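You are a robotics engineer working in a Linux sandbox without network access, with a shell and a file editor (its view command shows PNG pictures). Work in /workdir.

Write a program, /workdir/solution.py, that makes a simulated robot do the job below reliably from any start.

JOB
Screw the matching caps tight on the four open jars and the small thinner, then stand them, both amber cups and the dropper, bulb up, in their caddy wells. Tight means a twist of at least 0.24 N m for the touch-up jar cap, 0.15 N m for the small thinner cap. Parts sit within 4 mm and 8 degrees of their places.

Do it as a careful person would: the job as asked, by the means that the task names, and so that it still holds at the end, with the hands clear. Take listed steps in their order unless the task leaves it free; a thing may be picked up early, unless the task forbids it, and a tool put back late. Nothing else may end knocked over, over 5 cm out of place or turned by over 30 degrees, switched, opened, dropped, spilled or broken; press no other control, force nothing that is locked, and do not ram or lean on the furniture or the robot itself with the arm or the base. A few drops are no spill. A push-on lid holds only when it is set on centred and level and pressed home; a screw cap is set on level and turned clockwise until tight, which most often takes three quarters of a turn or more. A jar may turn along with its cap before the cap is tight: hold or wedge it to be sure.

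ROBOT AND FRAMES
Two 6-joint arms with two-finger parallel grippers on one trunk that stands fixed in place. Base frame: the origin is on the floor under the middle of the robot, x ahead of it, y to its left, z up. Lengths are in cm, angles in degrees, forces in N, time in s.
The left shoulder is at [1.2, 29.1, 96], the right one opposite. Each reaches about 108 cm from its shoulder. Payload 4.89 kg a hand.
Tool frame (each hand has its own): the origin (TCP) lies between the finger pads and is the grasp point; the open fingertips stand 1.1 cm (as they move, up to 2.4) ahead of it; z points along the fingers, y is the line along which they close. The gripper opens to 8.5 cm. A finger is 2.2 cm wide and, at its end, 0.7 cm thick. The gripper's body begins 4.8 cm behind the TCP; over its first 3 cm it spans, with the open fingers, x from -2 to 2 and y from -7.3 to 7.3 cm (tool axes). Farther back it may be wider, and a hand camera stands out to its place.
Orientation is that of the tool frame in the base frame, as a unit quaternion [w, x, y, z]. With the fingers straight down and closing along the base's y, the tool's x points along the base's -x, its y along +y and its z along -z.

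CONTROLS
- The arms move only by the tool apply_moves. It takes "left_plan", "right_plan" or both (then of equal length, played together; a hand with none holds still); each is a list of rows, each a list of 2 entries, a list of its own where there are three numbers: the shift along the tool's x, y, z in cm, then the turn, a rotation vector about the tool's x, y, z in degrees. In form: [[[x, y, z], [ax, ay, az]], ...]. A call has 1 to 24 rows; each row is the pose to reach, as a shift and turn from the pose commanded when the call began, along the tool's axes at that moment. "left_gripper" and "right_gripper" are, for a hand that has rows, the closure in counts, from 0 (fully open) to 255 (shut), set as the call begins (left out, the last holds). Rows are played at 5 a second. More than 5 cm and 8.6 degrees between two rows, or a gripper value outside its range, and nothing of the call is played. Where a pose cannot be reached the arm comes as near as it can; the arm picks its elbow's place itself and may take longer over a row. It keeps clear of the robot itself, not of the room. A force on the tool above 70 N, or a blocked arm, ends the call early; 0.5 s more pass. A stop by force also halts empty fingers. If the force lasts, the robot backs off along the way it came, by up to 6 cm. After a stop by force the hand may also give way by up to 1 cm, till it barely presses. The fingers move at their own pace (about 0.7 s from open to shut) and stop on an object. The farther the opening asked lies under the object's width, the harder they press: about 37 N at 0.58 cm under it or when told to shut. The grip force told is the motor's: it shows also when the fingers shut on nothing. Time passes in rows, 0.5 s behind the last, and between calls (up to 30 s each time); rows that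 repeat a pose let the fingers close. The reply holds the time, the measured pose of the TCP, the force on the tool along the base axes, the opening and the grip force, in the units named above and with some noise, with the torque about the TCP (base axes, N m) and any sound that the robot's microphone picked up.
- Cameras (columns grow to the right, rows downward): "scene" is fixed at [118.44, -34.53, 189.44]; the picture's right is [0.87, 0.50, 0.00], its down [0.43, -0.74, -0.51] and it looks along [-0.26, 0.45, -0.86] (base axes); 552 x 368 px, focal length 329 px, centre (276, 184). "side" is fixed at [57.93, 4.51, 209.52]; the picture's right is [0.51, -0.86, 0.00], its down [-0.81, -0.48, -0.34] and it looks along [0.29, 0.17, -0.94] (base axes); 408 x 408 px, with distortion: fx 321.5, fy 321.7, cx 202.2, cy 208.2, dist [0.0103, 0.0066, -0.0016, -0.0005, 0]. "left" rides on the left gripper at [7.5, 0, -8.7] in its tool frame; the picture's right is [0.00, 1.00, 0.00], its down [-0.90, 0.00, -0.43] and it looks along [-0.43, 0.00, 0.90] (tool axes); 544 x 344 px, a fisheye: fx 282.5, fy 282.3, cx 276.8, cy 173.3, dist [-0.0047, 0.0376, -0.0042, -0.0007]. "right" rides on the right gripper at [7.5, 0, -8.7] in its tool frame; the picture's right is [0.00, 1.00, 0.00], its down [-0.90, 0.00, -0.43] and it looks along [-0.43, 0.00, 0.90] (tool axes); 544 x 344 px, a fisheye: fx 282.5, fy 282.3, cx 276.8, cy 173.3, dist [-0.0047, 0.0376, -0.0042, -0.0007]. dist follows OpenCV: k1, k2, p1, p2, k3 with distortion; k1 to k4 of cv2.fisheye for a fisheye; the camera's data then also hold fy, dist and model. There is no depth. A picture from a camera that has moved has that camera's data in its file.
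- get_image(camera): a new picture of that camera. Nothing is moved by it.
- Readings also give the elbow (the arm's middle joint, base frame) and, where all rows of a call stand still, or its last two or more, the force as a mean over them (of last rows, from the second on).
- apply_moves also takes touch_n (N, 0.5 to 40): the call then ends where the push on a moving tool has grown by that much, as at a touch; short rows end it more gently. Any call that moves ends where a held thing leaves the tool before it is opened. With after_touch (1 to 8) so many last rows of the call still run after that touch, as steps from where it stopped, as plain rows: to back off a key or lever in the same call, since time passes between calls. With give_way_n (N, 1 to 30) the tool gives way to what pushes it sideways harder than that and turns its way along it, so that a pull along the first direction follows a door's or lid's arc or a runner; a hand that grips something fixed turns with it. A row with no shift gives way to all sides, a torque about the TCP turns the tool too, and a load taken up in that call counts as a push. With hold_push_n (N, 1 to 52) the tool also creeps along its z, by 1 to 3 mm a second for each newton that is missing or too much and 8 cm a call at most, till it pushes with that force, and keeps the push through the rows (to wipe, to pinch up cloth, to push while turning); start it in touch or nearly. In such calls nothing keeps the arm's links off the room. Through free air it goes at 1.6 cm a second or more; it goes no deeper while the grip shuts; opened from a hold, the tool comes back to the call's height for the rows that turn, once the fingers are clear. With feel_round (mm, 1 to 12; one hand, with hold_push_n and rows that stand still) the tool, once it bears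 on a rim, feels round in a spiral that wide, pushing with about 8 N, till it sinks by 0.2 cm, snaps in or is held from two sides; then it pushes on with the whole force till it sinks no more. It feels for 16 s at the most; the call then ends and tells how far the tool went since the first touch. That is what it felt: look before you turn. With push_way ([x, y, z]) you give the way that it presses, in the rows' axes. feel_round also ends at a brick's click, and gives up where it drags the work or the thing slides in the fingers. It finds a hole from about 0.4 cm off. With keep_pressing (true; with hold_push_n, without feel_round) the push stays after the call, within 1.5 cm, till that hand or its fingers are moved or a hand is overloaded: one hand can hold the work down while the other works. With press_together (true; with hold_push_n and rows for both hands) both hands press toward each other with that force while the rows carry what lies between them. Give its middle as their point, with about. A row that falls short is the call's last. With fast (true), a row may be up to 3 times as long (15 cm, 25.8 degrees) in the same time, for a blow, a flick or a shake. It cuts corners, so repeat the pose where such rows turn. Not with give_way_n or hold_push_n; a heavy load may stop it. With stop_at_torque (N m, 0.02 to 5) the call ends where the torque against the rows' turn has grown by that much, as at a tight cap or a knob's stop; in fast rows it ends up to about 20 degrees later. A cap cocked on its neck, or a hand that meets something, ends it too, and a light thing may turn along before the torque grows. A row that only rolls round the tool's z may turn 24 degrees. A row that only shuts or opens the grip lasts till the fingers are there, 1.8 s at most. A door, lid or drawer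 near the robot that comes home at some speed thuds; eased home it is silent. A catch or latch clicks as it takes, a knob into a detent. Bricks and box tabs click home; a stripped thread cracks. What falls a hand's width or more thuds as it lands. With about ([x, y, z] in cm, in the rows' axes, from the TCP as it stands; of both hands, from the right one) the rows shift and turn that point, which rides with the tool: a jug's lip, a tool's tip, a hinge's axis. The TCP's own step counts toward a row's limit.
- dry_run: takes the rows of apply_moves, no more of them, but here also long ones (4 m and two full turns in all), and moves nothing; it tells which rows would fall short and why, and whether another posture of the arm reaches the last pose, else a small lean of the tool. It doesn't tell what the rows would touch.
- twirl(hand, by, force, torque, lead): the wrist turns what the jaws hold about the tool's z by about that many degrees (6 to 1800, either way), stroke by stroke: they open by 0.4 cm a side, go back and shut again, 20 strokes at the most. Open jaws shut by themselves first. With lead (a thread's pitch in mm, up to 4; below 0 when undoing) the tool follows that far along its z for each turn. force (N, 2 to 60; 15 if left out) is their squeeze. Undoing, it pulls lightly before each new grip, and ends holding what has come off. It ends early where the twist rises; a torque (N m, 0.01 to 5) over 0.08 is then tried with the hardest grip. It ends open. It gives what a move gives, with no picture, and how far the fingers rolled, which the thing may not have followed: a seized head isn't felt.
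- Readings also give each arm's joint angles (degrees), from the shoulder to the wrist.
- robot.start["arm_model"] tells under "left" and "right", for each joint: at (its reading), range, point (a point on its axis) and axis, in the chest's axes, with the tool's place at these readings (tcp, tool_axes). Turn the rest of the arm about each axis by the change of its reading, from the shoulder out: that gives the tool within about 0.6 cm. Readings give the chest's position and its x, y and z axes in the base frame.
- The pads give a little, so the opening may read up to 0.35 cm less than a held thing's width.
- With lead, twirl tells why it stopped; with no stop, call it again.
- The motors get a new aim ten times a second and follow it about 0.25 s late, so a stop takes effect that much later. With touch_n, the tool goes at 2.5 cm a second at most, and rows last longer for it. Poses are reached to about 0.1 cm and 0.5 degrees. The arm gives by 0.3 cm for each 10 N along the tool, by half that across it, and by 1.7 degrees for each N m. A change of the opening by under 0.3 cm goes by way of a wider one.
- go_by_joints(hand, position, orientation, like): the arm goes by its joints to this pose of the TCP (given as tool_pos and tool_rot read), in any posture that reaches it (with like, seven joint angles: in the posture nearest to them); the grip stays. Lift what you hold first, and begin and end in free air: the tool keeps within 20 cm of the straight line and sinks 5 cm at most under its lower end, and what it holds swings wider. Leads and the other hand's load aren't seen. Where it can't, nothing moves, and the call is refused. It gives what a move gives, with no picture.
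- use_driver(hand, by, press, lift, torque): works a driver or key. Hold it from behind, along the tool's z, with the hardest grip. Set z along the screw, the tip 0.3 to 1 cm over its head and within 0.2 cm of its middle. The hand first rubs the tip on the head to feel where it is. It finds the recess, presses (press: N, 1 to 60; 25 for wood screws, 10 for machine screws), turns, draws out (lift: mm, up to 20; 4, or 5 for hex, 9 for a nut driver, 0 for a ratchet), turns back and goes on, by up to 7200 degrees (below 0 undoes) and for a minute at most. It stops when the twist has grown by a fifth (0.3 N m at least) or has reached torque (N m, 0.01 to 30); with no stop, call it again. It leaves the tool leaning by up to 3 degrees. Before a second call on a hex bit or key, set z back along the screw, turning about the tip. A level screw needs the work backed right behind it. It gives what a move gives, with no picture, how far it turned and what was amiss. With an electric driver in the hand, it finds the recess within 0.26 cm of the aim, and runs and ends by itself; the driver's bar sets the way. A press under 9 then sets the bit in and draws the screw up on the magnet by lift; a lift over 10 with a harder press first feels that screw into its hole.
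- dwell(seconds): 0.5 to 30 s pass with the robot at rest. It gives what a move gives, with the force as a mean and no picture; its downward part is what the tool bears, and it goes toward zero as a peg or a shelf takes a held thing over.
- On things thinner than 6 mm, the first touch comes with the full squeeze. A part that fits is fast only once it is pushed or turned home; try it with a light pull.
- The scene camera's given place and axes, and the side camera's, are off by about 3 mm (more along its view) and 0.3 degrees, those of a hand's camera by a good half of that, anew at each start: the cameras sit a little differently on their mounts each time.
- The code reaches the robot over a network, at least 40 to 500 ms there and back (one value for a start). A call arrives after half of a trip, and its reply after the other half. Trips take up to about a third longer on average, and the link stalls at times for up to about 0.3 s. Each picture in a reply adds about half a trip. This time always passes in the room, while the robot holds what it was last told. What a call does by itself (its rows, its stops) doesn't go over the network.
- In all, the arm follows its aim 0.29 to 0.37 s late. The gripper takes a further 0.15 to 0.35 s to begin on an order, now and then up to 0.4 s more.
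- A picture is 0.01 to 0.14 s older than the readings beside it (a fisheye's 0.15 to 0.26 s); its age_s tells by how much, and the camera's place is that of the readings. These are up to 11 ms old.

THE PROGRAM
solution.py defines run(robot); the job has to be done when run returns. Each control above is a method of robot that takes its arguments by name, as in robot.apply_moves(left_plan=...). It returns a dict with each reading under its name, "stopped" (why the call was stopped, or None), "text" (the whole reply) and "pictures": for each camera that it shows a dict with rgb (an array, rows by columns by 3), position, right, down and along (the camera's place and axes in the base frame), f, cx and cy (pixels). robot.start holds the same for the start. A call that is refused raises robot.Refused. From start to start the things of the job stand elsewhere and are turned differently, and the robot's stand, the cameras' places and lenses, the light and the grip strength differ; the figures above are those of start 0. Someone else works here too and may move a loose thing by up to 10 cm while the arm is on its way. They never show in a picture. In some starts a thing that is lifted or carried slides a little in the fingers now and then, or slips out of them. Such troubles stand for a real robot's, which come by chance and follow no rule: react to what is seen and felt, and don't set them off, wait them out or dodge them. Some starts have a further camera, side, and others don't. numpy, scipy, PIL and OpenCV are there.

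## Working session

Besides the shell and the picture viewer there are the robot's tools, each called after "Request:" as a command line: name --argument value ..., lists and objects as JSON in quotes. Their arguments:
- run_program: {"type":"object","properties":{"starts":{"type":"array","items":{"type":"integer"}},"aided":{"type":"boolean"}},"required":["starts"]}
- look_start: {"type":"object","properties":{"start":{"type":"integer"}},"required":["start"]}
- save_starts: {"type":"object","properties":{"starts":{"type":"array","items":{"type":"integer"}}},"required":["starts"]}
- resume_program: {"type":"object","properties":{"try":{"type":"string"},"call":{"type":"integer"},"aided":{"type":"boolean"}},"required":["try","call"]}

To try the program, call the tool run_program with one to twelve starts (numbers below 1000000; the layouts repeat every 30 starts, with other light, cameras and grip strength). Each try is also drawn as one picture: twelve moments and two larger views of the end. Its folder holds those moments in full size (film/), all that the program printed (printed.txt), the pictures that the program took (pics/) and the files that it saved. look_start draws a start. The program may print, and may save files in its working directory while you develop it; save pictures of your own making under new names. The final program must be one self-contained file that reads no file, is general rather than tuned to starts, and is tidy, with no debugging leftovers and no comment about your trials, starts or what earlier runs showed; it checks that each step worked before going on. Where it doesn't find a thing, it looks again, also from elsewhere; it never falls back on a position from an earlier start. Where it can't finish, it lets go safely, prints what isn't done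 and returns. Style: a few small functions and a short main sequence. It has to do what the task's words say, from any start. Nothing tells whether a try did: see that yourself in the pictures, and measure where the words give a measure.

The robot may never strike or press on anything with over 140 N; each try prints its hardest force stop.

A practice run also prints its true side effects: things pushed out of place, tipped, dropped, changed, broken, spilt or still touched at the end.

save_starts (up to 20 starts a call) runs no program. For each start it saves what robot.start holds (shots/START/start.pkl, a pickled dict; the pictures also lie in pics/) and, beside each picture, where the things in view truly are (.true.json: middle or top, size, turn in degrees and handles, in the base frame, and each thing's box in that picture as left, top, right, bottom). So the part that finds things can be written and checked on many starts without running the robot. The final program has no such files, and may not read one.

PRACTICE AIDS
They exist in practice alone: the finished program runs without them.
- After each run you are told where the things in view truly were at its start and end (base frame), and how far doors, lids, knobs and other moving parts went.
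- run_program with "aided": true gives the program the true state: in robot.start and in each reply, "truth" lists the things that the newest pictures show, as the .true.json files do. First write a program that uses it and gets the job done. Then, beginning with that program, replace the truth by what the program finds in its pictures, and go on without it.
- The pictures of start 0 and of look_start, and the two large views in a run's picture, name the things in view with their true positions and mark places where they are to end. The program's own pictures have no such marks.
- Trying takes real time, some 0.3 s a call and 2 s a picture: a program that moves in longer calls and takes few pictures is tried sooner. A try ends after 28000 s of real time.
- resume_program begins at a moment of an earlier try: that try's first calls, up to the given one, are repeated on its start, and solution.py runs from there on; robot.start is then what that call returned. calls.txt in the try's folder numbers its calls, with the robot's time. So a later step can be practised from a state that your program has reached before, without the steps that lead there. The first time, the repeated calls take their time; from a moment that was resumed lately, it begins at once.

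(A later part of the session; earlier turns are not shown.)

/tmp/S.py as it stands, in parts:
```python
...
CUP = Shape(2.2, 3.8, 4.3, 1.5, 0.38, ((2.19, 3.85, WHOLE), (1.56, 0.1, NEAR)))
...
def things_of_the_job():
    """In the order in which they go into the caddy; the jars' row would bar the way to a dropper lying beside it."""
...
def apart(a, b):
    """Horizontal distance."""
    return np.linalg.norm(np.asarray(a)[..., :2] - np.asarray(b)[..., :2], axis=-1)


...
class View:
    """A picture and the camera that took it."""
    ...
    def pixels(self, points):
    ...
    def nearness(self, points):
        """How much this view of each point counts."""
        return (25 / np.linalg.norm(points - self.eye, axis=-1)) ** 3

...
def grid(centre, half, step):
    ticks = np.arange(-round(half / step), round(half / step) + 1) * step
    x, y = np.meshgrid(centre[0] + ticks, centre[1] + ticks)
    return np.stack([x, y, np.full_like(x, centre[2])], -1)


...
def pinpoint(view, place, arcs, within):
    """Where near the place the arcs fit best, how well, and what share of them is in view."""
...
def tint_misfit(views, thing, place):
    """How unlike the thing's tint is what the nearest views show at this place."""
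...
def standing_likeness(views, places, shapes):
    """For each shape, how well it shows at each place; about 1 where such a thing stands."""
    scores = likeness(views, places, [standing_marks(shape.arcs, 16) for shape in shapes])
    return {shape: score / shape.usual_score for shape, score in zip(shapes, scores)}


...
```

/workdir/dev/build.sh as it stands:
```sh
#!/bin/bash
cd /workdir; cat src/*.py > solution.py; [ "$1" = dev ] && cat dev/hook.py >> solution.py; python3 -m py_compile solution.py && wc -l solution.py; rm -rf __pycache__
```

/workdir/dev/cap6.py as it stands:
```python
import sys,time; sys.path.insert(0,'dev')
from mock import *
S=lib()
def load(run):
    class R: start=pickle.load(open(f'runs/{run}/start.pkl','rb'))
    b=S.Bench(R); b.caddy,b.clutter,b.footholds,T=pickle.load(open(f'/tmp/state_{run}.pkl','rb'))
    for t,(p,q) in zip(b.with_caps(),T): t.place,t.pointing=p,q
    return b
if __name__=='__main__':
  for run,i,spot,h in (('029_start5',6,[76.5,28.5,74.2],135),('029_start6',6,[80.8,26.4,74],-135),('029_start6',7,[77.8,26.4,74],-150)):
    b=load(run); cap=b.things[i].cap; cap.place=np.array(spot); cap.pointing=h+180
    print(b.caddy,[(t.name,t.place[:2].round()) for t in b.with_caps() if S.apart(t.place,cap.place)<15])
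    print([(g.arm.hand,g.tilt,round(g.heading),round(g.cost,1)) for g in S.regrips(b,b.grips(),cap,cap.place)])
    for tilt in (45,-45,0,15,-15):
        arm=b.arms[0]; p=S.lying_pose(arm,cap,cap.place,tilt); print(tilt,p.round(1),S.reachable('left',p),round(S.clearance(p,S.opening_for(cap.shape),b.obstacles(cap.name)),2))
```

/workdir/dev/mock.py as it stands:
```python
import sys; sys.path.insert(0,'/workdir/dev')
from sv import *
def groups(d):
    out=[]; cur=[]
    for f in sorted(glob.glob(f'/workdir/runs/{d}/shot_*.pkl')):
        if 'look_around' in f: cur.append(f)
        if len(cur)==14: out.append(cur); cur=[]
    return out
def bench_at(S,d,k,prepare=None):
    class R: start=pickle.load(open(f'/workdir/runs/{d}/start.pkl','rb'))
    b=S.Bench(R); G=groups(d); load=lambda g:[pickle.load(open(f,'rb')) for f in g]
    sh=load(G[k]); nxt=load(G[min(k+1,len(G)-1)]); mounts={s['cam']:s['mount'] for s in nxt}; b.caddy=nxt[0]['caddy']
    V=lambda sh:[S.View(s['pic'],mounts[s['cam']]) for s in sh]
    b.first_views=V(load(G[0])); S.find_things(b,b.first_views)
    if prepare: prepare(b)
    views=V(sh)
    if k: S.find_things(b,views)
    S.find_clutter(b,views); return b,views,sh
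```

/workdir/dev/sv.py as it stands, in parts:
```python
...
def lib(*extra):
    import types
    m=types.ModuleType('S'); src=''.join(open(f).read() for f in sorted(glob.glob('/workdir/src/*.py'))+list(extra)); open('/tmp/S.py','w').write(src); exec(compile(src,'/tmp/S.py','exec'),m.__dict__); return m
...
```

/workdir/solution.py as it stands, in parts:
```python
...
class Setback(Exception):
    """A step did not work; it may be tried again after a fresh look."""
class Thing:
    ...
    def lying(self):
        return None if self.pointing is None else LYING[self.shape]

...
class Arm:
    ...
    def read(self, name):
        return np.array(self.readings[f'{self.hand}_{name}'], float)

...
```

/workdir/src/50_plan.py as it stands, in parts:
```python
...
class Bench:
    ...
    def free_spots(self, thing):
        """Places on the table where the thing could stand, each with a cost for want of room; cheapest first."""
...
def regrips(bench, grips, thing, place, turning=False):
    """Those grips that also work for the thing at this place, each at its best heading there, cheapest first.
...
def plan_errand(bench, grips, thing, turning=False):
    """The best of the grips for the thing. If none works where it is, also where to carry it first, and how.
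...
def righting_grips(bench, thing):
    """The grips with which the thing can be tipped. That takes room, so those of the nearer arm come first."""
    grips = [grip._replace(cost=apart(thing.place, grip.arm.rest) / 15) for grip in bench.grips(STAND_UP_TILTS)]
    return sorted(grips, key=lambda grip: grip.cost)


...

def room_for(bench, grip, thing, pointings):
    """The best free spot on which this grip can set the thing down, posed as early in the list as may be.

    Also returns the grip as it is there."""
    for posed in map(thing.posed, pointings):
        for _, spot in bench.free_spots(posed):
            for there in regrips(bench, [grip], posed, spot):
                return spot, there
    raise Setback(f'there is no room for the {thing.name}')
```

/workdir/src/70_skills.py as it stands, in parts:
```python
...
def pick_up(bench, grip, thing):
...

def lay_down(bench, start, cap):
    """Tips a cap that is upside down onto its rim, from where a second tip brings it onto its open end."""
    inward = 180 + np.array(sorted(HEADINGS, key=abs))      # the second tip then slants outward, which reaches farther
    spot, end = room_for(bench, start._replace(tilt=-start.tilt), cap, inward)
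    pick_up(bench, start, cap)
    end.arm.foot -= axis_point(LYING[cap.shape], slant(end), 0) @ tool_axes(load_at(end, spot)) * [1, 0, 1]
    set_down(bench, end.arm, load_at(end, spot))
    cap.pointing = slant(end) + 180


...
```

```bash
cd /workdir && python3 - <<'E'
p='src/70_skills.py'; s=open(p).read()
old=s[s.index('def lay_down('):s.index('    pick_up(bench, start, cap)\n    end.arm.foot -=')]
new='''def lay_down(bench, start, cap):
    """Tips a cap that is upside down onto its rim, at a spot where a second tip can bring it onto its open end."""
    def suits(lying, spot):
        return regrips(bench, righting_grips(bench, cap), cap.posed(lying.pointing + 180), spot)

    spot, end = room_for(bench, start._replace(tilt=-start.tilt), cap, np.arange(0, 360, 15), suits)
'''
s=s.replace(old,new); open(p,'w').write(s)
p='src/50_plan.py'; s=open(p).read()
old=s[s.index('def room_for('):s.index("    raise Setback(f'there is no room")]
new='''def room_for(bench, grip, thing, pointings, suits=lambda posed, spot: True):
    """The best free spot on which this grip can set the thing down, posed as early in the list as may be.

    Also returns the grip as it is there."""
    for posed in map(thing.posed, pointings):
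        for _, spot in bench.free_spots(posed):
            there = regrips(bench, [grip], posed, spot)
            if there and suits(posed, spot):
                return spot, there[0]
'''
s=s.replace(old,new); open(p,'w').write(s)
E
dev/build.sh; awk 'length>120{print FILENAME": "FNR}' solution.py; python3 /tmp/static.py | grep -v 'unused local'
cat > dev/cap8.py <<'E'
import sys,time; sys.path.insert(0,'dev')
from cap6 import *
class Stop(Exception): pass
for run in ('029_start5','029_start6'):
    b=load(run)
    for t in b.things:
        cap=t.cap
        if not cap: continue
        t0=time.process_time()
        g=S.plan_errand(b,S.righting_grips(b,cap),cap).taker
        def suits(l,spot): return S.regrips(b,S.righting_grips(b,cap),cap.posed(l.pointing+180),spot)
        try: spot,end=S.room_for(b,g._replace(tilt=-g.tilt),cap,np.arange(0,360,15),suits); print(run,cap.name,spot.round(1),end.arm.hand,end.tilt,round(end.heading),round(end.cost,1),f'{time.process_time()-t0:.1f}')
        except S.Setback as s: print(run,cap.name,s)
E
python3 dev/cap8.py; cat src/*.py dev/hook.py dev/exp_caps2.py > solution.py
```

```text
1488 solution.py
unused run
029_start5 blue cap [ 70.5 -28.5  74.2] right 45 45 2.6 0.7
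029_start5 red cap [ 72.  -22.5  74.2] right 45 30 3.8 0.5
029_start5 silver cap [ 70.5 -16.5  74.2] right 45 45 4.0 0.7
029_start5 black cap there is no room for the black cap
029_start5 thinner cap [ 76.5 -28.5  74.2] right 45 60 4.0 1.0
029_start6 blue cap [73.3  2.4 74. ] right -45 -135 5.3 0.8
029_start6 red cap [73.3  2.4 74. ] right 45 30 3.8 0.8
029_start6 silver cap [73.3  2.4 74. ] right 45 30 4.2 0.8
029_start6 black cap [73.3  2.4 74. ] left 45 30 5.3 0.8
029_start6 thinner cap [73.3  2.4 74. ] left 45 30 5.7 0.8
```

Request:
run_program --starts '[5]' --aided true

```text
start 5: the program ran to its end; ended at 659 s after 313 calls; force stops 0; side effects: none; picture: runs/030_start5/film.png
truly, at the start (base frame, cm): paint caddy middle [78.0, -1.5, 75.2], turned -90.0 degrees; touch-up jar middle [71.6, 15.0, 76.4], turned 169.0 degrees; touch-up jar middle [80.3, 14.1, 76.4], turned -98.0 degrees; touch-up jar middle [73.4, 32.6, 76.4], turned 9.0 degrees; touch-up jar middle [87.1, 26.5, 76.4], turned -78.0 degrees; small thinner bottle middle [71.9, 23.6, 78.8], turned -177.0 degrees; amber measuring cup middle [79.6, -19.3, 75.9], turned -33.0 degrees; amber measuring cup middle [83.6, -32.1, 75.9], turned 65.0 degrees; paint dropper middle [68.5, -1.8, 74.5], turned -5.0 degrees; touch-up jar cap middle [87.6, 1.6, 74.8], turned -66.0 degrees; touch-up jar cap middle [72.4, -16.0, 74.8], turned -99.0 degrees; touch-up jar cap middle [72.9, -22.9, 74.8], turned -71.0 degrees; touch-up jar cap middle [70.2, -28.7, 74.8], turned -178.0 degrees; small thinner cap middle [76.7, -29.7, 74.8], turned -88.0 degrees; left model wing middle [93.2, -22.0, 74.7], turned -90.0 degrees; kitchen scale tare button middle [101.8, -26.1, 75.9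], slid to -0.0 (shut 0.0, open 0.2)
truly, at the end (base frame, cm): paint caddy middle [78.0, -1.5, 75.2], turned -90.0 degrees; touch-up jar middle [71.6, 15.0, 76.4], turned 169.0 degrees; touch-up jar middle [80.3, 14.1, 76.4], turned -98.0 degrees; touch-up jar middle [73.4, 32.6, 76.4], turned 9.0 degrees; touch-up jar middle [87.1, 26.5, 76.4], turned -78.0 degrees; small thinner bottle middle [71.9, 23.6, 78.8], turned -177.0 degrees; amber measuring cup middle [76.5, -30.1, 75.9], turned -41.0 degrees; amber measuring cup middle [85.5, -24.6, 75.9], turned 76.0 degrees; paint dropper middle [68.5, -1.8, 74.5], turned -5.0 degrees; touch-up jar cap middle [87.6, 1.6, 74.8], turned -66.0 degrees; touch-up jar cap middle [72.4, -16.0, 74.8], turned -99.0 degrees; touch-up jar cap middle [72.9, -22.9, 74.8], turned -71.0 degrees; touch-up jar cap middle [83.9, -30.0, 74.8], turned -61.0 degrees; small thinner cap middle [87.1, 11.9, 74.8], turned 174.0 degrees; art brush middle [94.0, 7.0, 74.5], turned -82.0 degrees; spare mixing cup middle [99.5, 28.5, 75.9], turned -50.0 degrees
truly, parts that move: kitchen scale tare button slides from 0 (shut) to 2 (open) mm: -0 at the start, -0 to -0 on the way, -0 at the end
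Setback (exp) inverted thinner cap
Setback: (exp) set.
Setback: the fingers met something on their way down to the blue cap.
Setback (exp) righted blue cap
Setback (exp) righted thinner cap
clock 659.1 surveys 3 dabs 0 twists []
```

```bash
cd /workdir; grep -nE '^(>>|<<|Setback)' runs/030_start5/log.txt | grep -vE 'ways_to_lie|calibrate|shows_at' | cut -c1-230; grep -n -B12 -A3 'met something' runs/030_start5/log.txt | cut -c1-330
```

```text
1:<< glimpse_caddy [78.4 -1.4 76.4  0. ] cpu0.9
33:<< sight_standing {'first cup': 1.11, 'second cup': 0.97, 'blue jar': 1.08, 'red jar': 1.06, 'silver jar': 0.94, 'black jar': 1.06, 'thinner': 0.8, 'blue cap': 1.22, 'red cap': 1.36, 'silver cap': 0.93, 'black cap': 1.19, 'thin
34:<< sight_dropper (array([68.41, -5.83, 74.14]), np.float64(89.75998251741666)) cpu1.5
35:<< survey [('first cup', array([ 79.61, -19.34]), False), ('second cup', array([ 83.41, -32.14]), False), ('dropper', array([68.41, -5.83]), False), ('blue jar', array([87.01, 26.26]), False), ('red jar', array([73.41, 32.46]),
36:>> pick_up ('thinner cap', 'right tilt -45 head 149 cost 2.3')
39:<< confirm ('thinner cap', array([ 76.61, -29.74,  74.14]), array([ 76.57, -29.74,  74.14]), ('thi cap', array([-0.13, -0.04])), [np.float64(1.56), np.float64(1.56)], np.float64(0.01)) cpu0.1
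40:>> grasp thinner cap
47:>> set_down ('thinner cap', array([ 84.01, -24.66,  76.58,  90.  ,  45.  ]))
55:>> stand_up ('thinner cap', array([ 84.01, -22.61,  74.14]), np.float64(270.0))
56:>> make_room thinner cap
57:>> pick_up ('first cup', 'right tilt 0 head 7 cost 0.1')
60:<< confirm ('first cup', array([ 79.61, -19.34,  74.14]), array([ 79.59, -19.37,  74.14]), ('cup', array([-0.01, -0.07])), [np.float64(1.26), np.float64(1.26)], np.float64(0.01)) cpu0.0
61:>> grasp first cup
68:>> set_down ('first cup', array([ 76.48, -30.04,  79.05,  -1.17,   0.  ]))
76:>> pick_up ('thinner cap', 'right tilt -45 head 90 cost 3.4')
81:<< sight_fallen ('thinner cap', Sighting(fit=np.float64(1.3803515195915734), place=array([ 83.86, -22.36,  74.14]), pointing=np.float64(87.999999999995)), ('thi cap', array([-0.04,  0.04]))) cpu1.1
82:>> grasp thinner cap
89:>> set_down ('thinner cap', array([ 87.24,  10.78,  76.88, 100.75,  45.  ]))
97:Setback (exp) inverted thinner cap
98:>> pick_up ('blue cap', 'right tilt -45 head -150 cost 2.0')
101:<< confirm ('blue cap', array([ 70.01, -28.74,  74.14]), array([ 70.04, -28.75,  74.14]), None, [np.float64(1.45), np.float64(1.45)], np.float64(0.05)) cpu0.0
102:>> grasp blue cap
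109:>> set_down ('blue cap', array([ 86.04, -15.52,  76.72, 105.  ,  45.  ]))
118:>> pick_up ('second cup', 'right tilt 0 head -3 cost 0.0')
121:<< confirm ('second cup', array([ 83.41, -32.14,  74.14]), array([ 83.45, -32.13,  74.14]), None, [np.float64(1.28), np.float64(1.28)], np.float64(0.01)) cpu0.1
122:>> grasp second cup
129:>> set_down ('second cup', array([ 89.35, -12.59,  79.01,  15.  ,   0.  ]))
137:Setback: (exp) set.
171:<< sight_standing {'first cup': 1.1, 'blue jar': 1.07, 'red jar': 0.96, 'silver jar': 0.88, 'black jar': 1.0, 'thinner': 0.81, 'blue cap': 0.61, 'red cap': 1.34, 'silver cap': 0.94, 'black cap': 1.19, 'thinner cap': 1.0} cpu17
172:<< sight_dropper (array([68.45, -5.84, 74.11]), np.float64(89.45891295099366)) cpu1.4
179:<< sight_fallen ('second cup', Sighting(fit=0.5, place=None, pointing=None), None) cpu75.5
185:<< sight_fallen ('blue cap', Sighting(fit=np.float64(1.5506716366410704), place=array([ 85.39, -13.45,  74.11]), pointing=np.float64(103.99999999999409)), None) cpu51.9
186:<< survey [('first cup', array([ 76.39, -30.15]), False), ('second cup', None, np.False_), ('dropper', array([68.45, -5.84]), False), ('blue jar', array([86.99, 26.25]), False), ('red jar', array([73.39, 32.45]), False), ('sil
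187:>> stand_up ('blue cap', array([ 85.39, -13.45,  74.11]), np.float64(-76.00000000000591))
188:>> make_room blue cap
189:>> pick_up ('blue cap', 'right tilt 0 head -76 cost 2.0')
194:<< sight_fallen ('blue cap', Sighting(fit=np.float64(1.5946650485765745), place=array([ 85.39, -13.55,  74.11]), pointing=np.float64(103.99999999999409)), None) cpu1.2
195:>> grasp blue cap
199:Setback: the fingers met something on their way down to the blue cap.
233:<< sight_standing {'first cup': 1.07, 'second cup': 0.54, 'blue jar': 1.03, 'red jar': 1.12, 'silver jar': 0.9, 'black jar': 1.04, 'thinner': 0.77, 'blue cap': 0.67, 'red cap': 1.34, 'silver cap': 0.91, 'black cap': 1.22, 'thi
234:<< sight_dropper (array([68.48, -5.79, 74.13]), np.float64(90.60337282183995)) cpu1.5
240:<< sight_fallen ('second cup', Sighting(fit=0.5, place=None, pointing=None), None) cpu73.2
246:<< sight_fallen ('blue cap', Sighting(fit=np.float64(1.5698520821522461), place=array([ 85.39, -13.45,  74.13]), pointing=np.float64(283.99999999998386)), None) cpu51.2
247:<< survey [('first cup', array([ 76.39, -30.15]), False), ('second cup', array([ 89.99, -11.55]), np.False_), ('dropper', array([68.48, -5.79]), False), ('blue jar', array([86.99, 26.25]), False), ('red jar', array([73.39, 32.
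248:>> stand_up ('blue cap', array([ 85.39, -13.45,  74.13]), np.float64(-76.00000000001614))
249:>> make_room blue cap
250:>> pick_up ('second cup', 'right tilt 0 head 11 cost 0.0')
253:<< confirm ('second cup', array([ 89.99, -11.55,  74.13]), array([ 89.92, -11.49,  74.13]), None, [np.float64(0.94), np.float64(0.94)], np.float64(0.06)) cpu0.1
254:>> grasp second cup
261:>> set_down ('second cup', array([ 85.42, -24.05,  79.07,   3.26,   0.  ]))
269:>> pick_up ('blue cap', 'right tilt 0 head -76 cost 2.2')
274:<< sight_fallen ('blue cap', Sighting(fit=np.float64(1.6147858397990558), place=array([ 85.39, -13.45,  74.13]), pointing=np.float64(99.99999999999432)), None) cpu1.2
275:>> grasp blue cap
282:>> set_down ('blue cap', array([ 79.49, -21.08,  76.88, -76.  ,   0.  ]))
290:>> pick_up ('blue cap', 'right tilt -45 head 104 cost 3.8')
295:<< sight_fallen ('blue cap', Sighting(fit=np.float64(1.6776698018145961), place=array([ 79.35, -21.4 ,  74.13]), pointing=np.float64(99.99999999999432)), None) cpu1.2
296:>> grasp blue cap
303:>> set_down ('blue cap', array([88.19, -5.74, 77.  , 75.91, 45.  ]))
313:<< confirm ('blue cap', array([88.59, -4.55, 74.13]), array([88.62, -4.47, 74.13]), None, [np.float64(1.23), np.float64(1.23)], np.float64(0.1)) cpu0.1
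319:<< is_upside_down ('blue cap', np.True_, 'right tilt -45 head -74 cost 4.7') cpu0.1
320:>> lay_down blue cap
321:>> pick_up ('blue cap', 'right tilt -45 head -74 cost 4.7')
324:<< confirm ('blue cap', array([88.62, -4.47, 74.13]), array([88.68, -4.48, 74.13]), None, [np.float64(1.19), np.float64(1.19)], np.float64(0.11)) cpu0.1
325:>> grasp blue cap
332:>> set_down ('blue cap', array([ 69.42, -28.89,  76.55,  60.  ,  45.  ]))
340:>> stand_up ('blue cap', array([ 70.47, -26.92,  74.13]), np.float64(239.99999999999997))
341:>> make_room blue cap
342:>> pick_up ('blue cap', 'right tilt -45 head 60 cost 3.1')
347:<< sight_fallen ('blue cap', Sighting(fit=np.float64(1.3569786965360968), place=array([ 70.77, -27.07,  74.13]), pointing=np.float64(243.99999999998613)), None) cpu1.4
348:>> grasp blue cap
355:>> set_down ('blue cap', array([ 84.3 , -31.29,  76.9 , 103.94,  45.  ]))
365:<< confirm ('blue cap', array([ 83.95, -30.13,  74.13]), array([ 83.85, -30.11,  74.13]), None, [np.float64(1.62), np.float64(1.62)], np.float64(0.0)) cpu0.1
371:<< is_upside_down ('blue cap', np.False_, 'right tilt -45 head -61 cost 2.7') cpu0.1
372:Setback (exp) righted blue cap
376:<< confirm ('thinner cap', array([86.79, 11.85, 74.13]), array([86.94, 12.01, 74.13]), None, [np.float64(1.27), np.float64(1.27)], np.float64(0.01)) cpu0.1
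382:<< is_upside_down ('thinner cap', np.True_, 'left tilt -45 head 63 cost 4.4') cpu0.1
383:>> lay_down thinner cap
384:>> pick_up ('thinner cap', 'left tilt -45 head 63 cost 4.4')
387:<< confirm ('thinner cap', array([86.94, 12.01, 74.13]), array([87.02, 12.1 , 74.13]), None, [np.float64(1.25), np.float64(1.25)], np.float64(0.02)) cpu0.1
388:>> grasp thinner cap
395:>> set_down ('thinner cap', array([  89.03,    9.47,   76.55, -105.  ,   45.  ]))
403:>> stand_up ('thinner cap', array([88.66,  7.52, 74.13]), np.float64(75.0))
404:>> make_room thinner cap
405:>> pick_up ('thinner cap', 'right tilt -45 head -105 cost 5.7')
411:<< sight_fallen ('thinner cap', Sighting(fit=np.float64(1.4690561634988029), place=array([88.66,  7.27, 74.13]), pointing=np.float64(75.99999999999568)), ('thi cap', array([-0.04, -0.13]))) cpu1.2
412:>> grasp thinner cap
419:>> set_down ('thinner cap', array([ 87.22,  10.75,  76.84, 100.76,  45.  ]))
430:<< confirm ('thinner cap', array([87.1 , 11.96, 74.13]), array([87.03, 11.99, 74.13]), ('thi cap', array([-0.07,  0.09])), [np.float64(1.81), np.float64(1.81)], np.float64(0.0)) cpu0.1
436:<< is_upside_down ('thinner cap', np.False_, 'left tilt 45 head -116 cost 4.0') cpu0.1
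437:Setback (exp) righted thinner cap
187->> stand_up ('blue cap', array([ 85.39, -13.45,  74.11]), np.float64(-76.00000000000591))
188->> make_room blue cap
189->> pick_up ('blue cap', 'right tilt 0 head -76 cost 2.0')
190-t291.1 r fast=True n16 p[ 85.68 -15.46  90.97 -79.2    0.09] F[0.3, 0.2, -0.8] M[-0.02, 0.0, -0.03] w7.06 g0.0    []
191-SHOT 34 look_again
192-<< ways_to_lie [(1.592, array([ 85.39, -13.45]), 282)] cpu0.5
193-<< ways_to_lie [(1.595, array([ 85.39, -13.55]), 104)] cpu0.7
194-<< sight_fallen ('blue cap', Sighting(fit=np.float64(1.5946650485765745), place=array([ 85.39, -13.55,  74.11]), pointing=np.float64(103.99999999999409)), None) cpu1.2
195->> grasp blue cap
196-t293.9 r fast=True open=4.8 n3 p[ 85.35 -13.56  88.57 -75.78  -0.41] F[-0.3, 0.2, 0.5] M[0.0, -0.02, 0.02] w4.74 g0.0    []
197-t296.9 r touch_n=4 n3 p[ 85.52 -13.6   82.71 -75.78   0.09] F[0.0, 0.3, -0.7] M[0.0, -0.02, 0.01] w4.74 g0.0    []
198-t298.8 r touch_n=4 n4 p[ 85.52 -13.67  80.65 -76.35   0.21] F[0.4, -0.1, -0.8] M[-0.01, -0.01, 0.01] w4.74 g0.2  stopped in row 3 (right hand): the force on the tool changed by as much as was asked; the commanded pose now lies on the row's lin  []
199:Setback: the fingers met something on their way down to the blue cap.
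200-t300.2 r  open=6.1 n1 p[ 85.5  -13.67  80.68 -76.35   0.21] F[0.4, 0.4, -0.3] M[-0.03, -0.02, 0.02] w6.15 g0.1    []
201-t301.7 r  n4 p[ 85.58 -13.68  88.67 -76.35   0.02] F[-0.3, 0.0, -0.3] M[0.0, 0.03, -0.02] w6.15 g0.0    []
202-t304.2 r fast=True n9 p[ 45.87 -45.99 102.01  -0.     0.34] F[-0.3, 0.4, -1.2] M[-0.02, -0.04, 0.02] w6.15 g0.1    []
```

View /workdir/runs/030_start5/film.png

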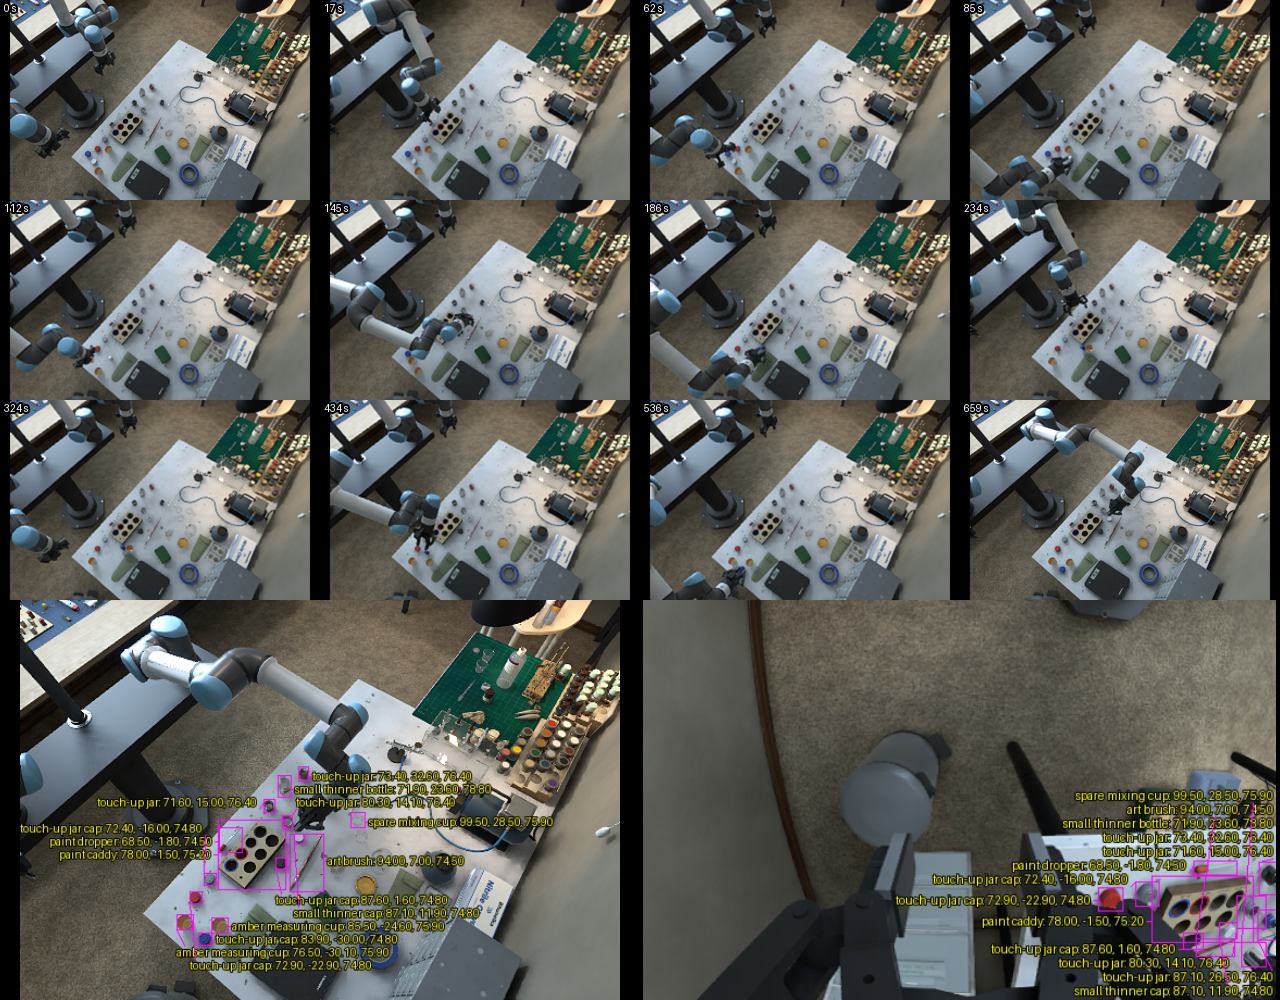

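```bash
cd /workdir && cat > dev/cup1.py <<'E'
import sys,time; sys.path.insert(0,'dev')
from mock import *
S=lib(); G=groups('030_start5')
for k in (1,2):
    sh=[pickle.load(open(f,'rb')) for f in G[k]]; m={s['cam']:s['mount'] for s in sh}
    V=[S.View(s['pic'],m[s['cam']]) for s in sh]
    p=np.array([89.95,-11.5,74.13]); P=S.grid(p,6,0.2)
    sc=S.standing_likeness(V,P,[S.CUP,S.JAR,S.JAR_CAP,S.BOTTLE,S.BOTTLE_CAP]); t=S.things_of_the_job()[0]
    for n,s in zip('cup jar cap bottle bcap'.split(),sc.values()):
        q=P.reshape(-1,3)[s.argmax()]; near=S.apart(P,p)<1; print(k,n,q.round(1),s.max().round(2),s[near].max().round(2))
    print('tint',S.tint_misfit(V,t,p))
    ims=[]
    for v in sorted(V,key=lambda v:-v.nearness(p)):
        u=v.pixels(p+1.5*S.UP).round().astype(int)
        if 0<u[0]<544 and 0<u[1]<198:
            im=np.pad(v.picture['rgb'],((45,45),(45,45),(0,0)))[u[1]:u[1]+90,u[0]:u[0]+90]; ims.append(cv2.resize(im,None,fx=2,fy=2))
            print(round(float(v.nearness(p)),2),[round(float(x),2) for x in S.pinpoint(v,p,S.CUP.arcs,.4)[1:]],end=' | ')
    print(); cv2.imwrite(f'/tmp/cup{k}.png',np.hstack(ims)[...,::-1])
E
time python3 dev/cup1.py
```

```text
1 cup [ 89.6 -11.7  74.1] 0.53 0.53
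1 jar [ 89.6 -12.1  74.1] 0.55 0.55
1 cap [ 85.6 -13.5  74.1] 0.62 0.42
1 bottle [ 89.6 -11.5  74.1] 0.5 0.5
1 bcap [ 85.4 -13.7  74.1] 0.56 0.55
tint 0.028877152704449734
0.48 [0.12, 0.67] | 0.45 [0.06, 0.56] | 0.37 [0.17, 1.0] | 0.34 [0.34, 1.0] | 0.23 [0.24, 1.0] | 0.22 [0.27, 1.0] | 0.09 [0.14, 0.69] | 
2 cup [ 90.  -11.5  74.1] 0.55 0.55
2 jar [ 90.2 -11.9  74.1] 0.53 0.53
2 cap [ 85.6 -13.5  74.1] 0.69 0.43
2 bottle [ 89.8 -11.5  74.1] 0.46 0.46
2 bcap [ 85.6 -13.5  74.1] 0.63 0.55
tint 0.02825022864352586
0.64 [0.2, 0.83] | 0.51 [0.22, 0.9] | 0.4 [0.2, 1.0] | 0.36 [0.4, 1.0] | 0.33 [0.08, 0.33] | 0.25 [0.26, 1.0] | 0.21 [0.29, 1.0] | 0.11 [0.28, 1.0] | 
real	0m2.067s
user	0m1.949s
sys	0m0.159s
```

View /tmp/cup1.png

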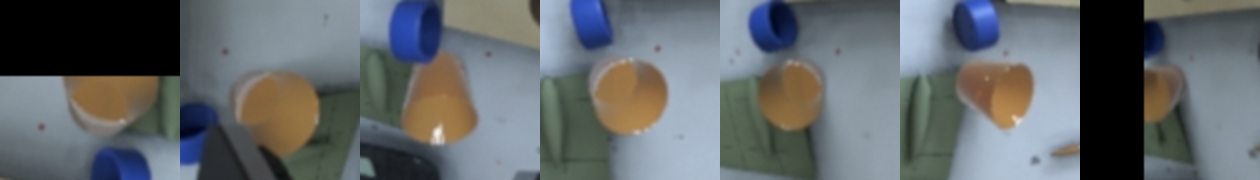

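```bash
cd /workdir && dev/build.sh && cp solution.py dev/solution_031.py && cp -r src dev/src_031 && grep -nE 'open\(|pickle|truth|import ' solution.py; md5sum solution.py
```

```text
1488 solution.py
6:from collections import namedtuple
7:from copy import copy
9:import cv2
10:import numpy as np
11:from scipy.optimize import least_squares, linear_sum_assignment
12:from scipy.spatial import Delaunay, cKDTree
13:from scipy.spatial.transform import Rotation
29a50d2803d20ce2965e3c92c4c8a91d  solution.py
```

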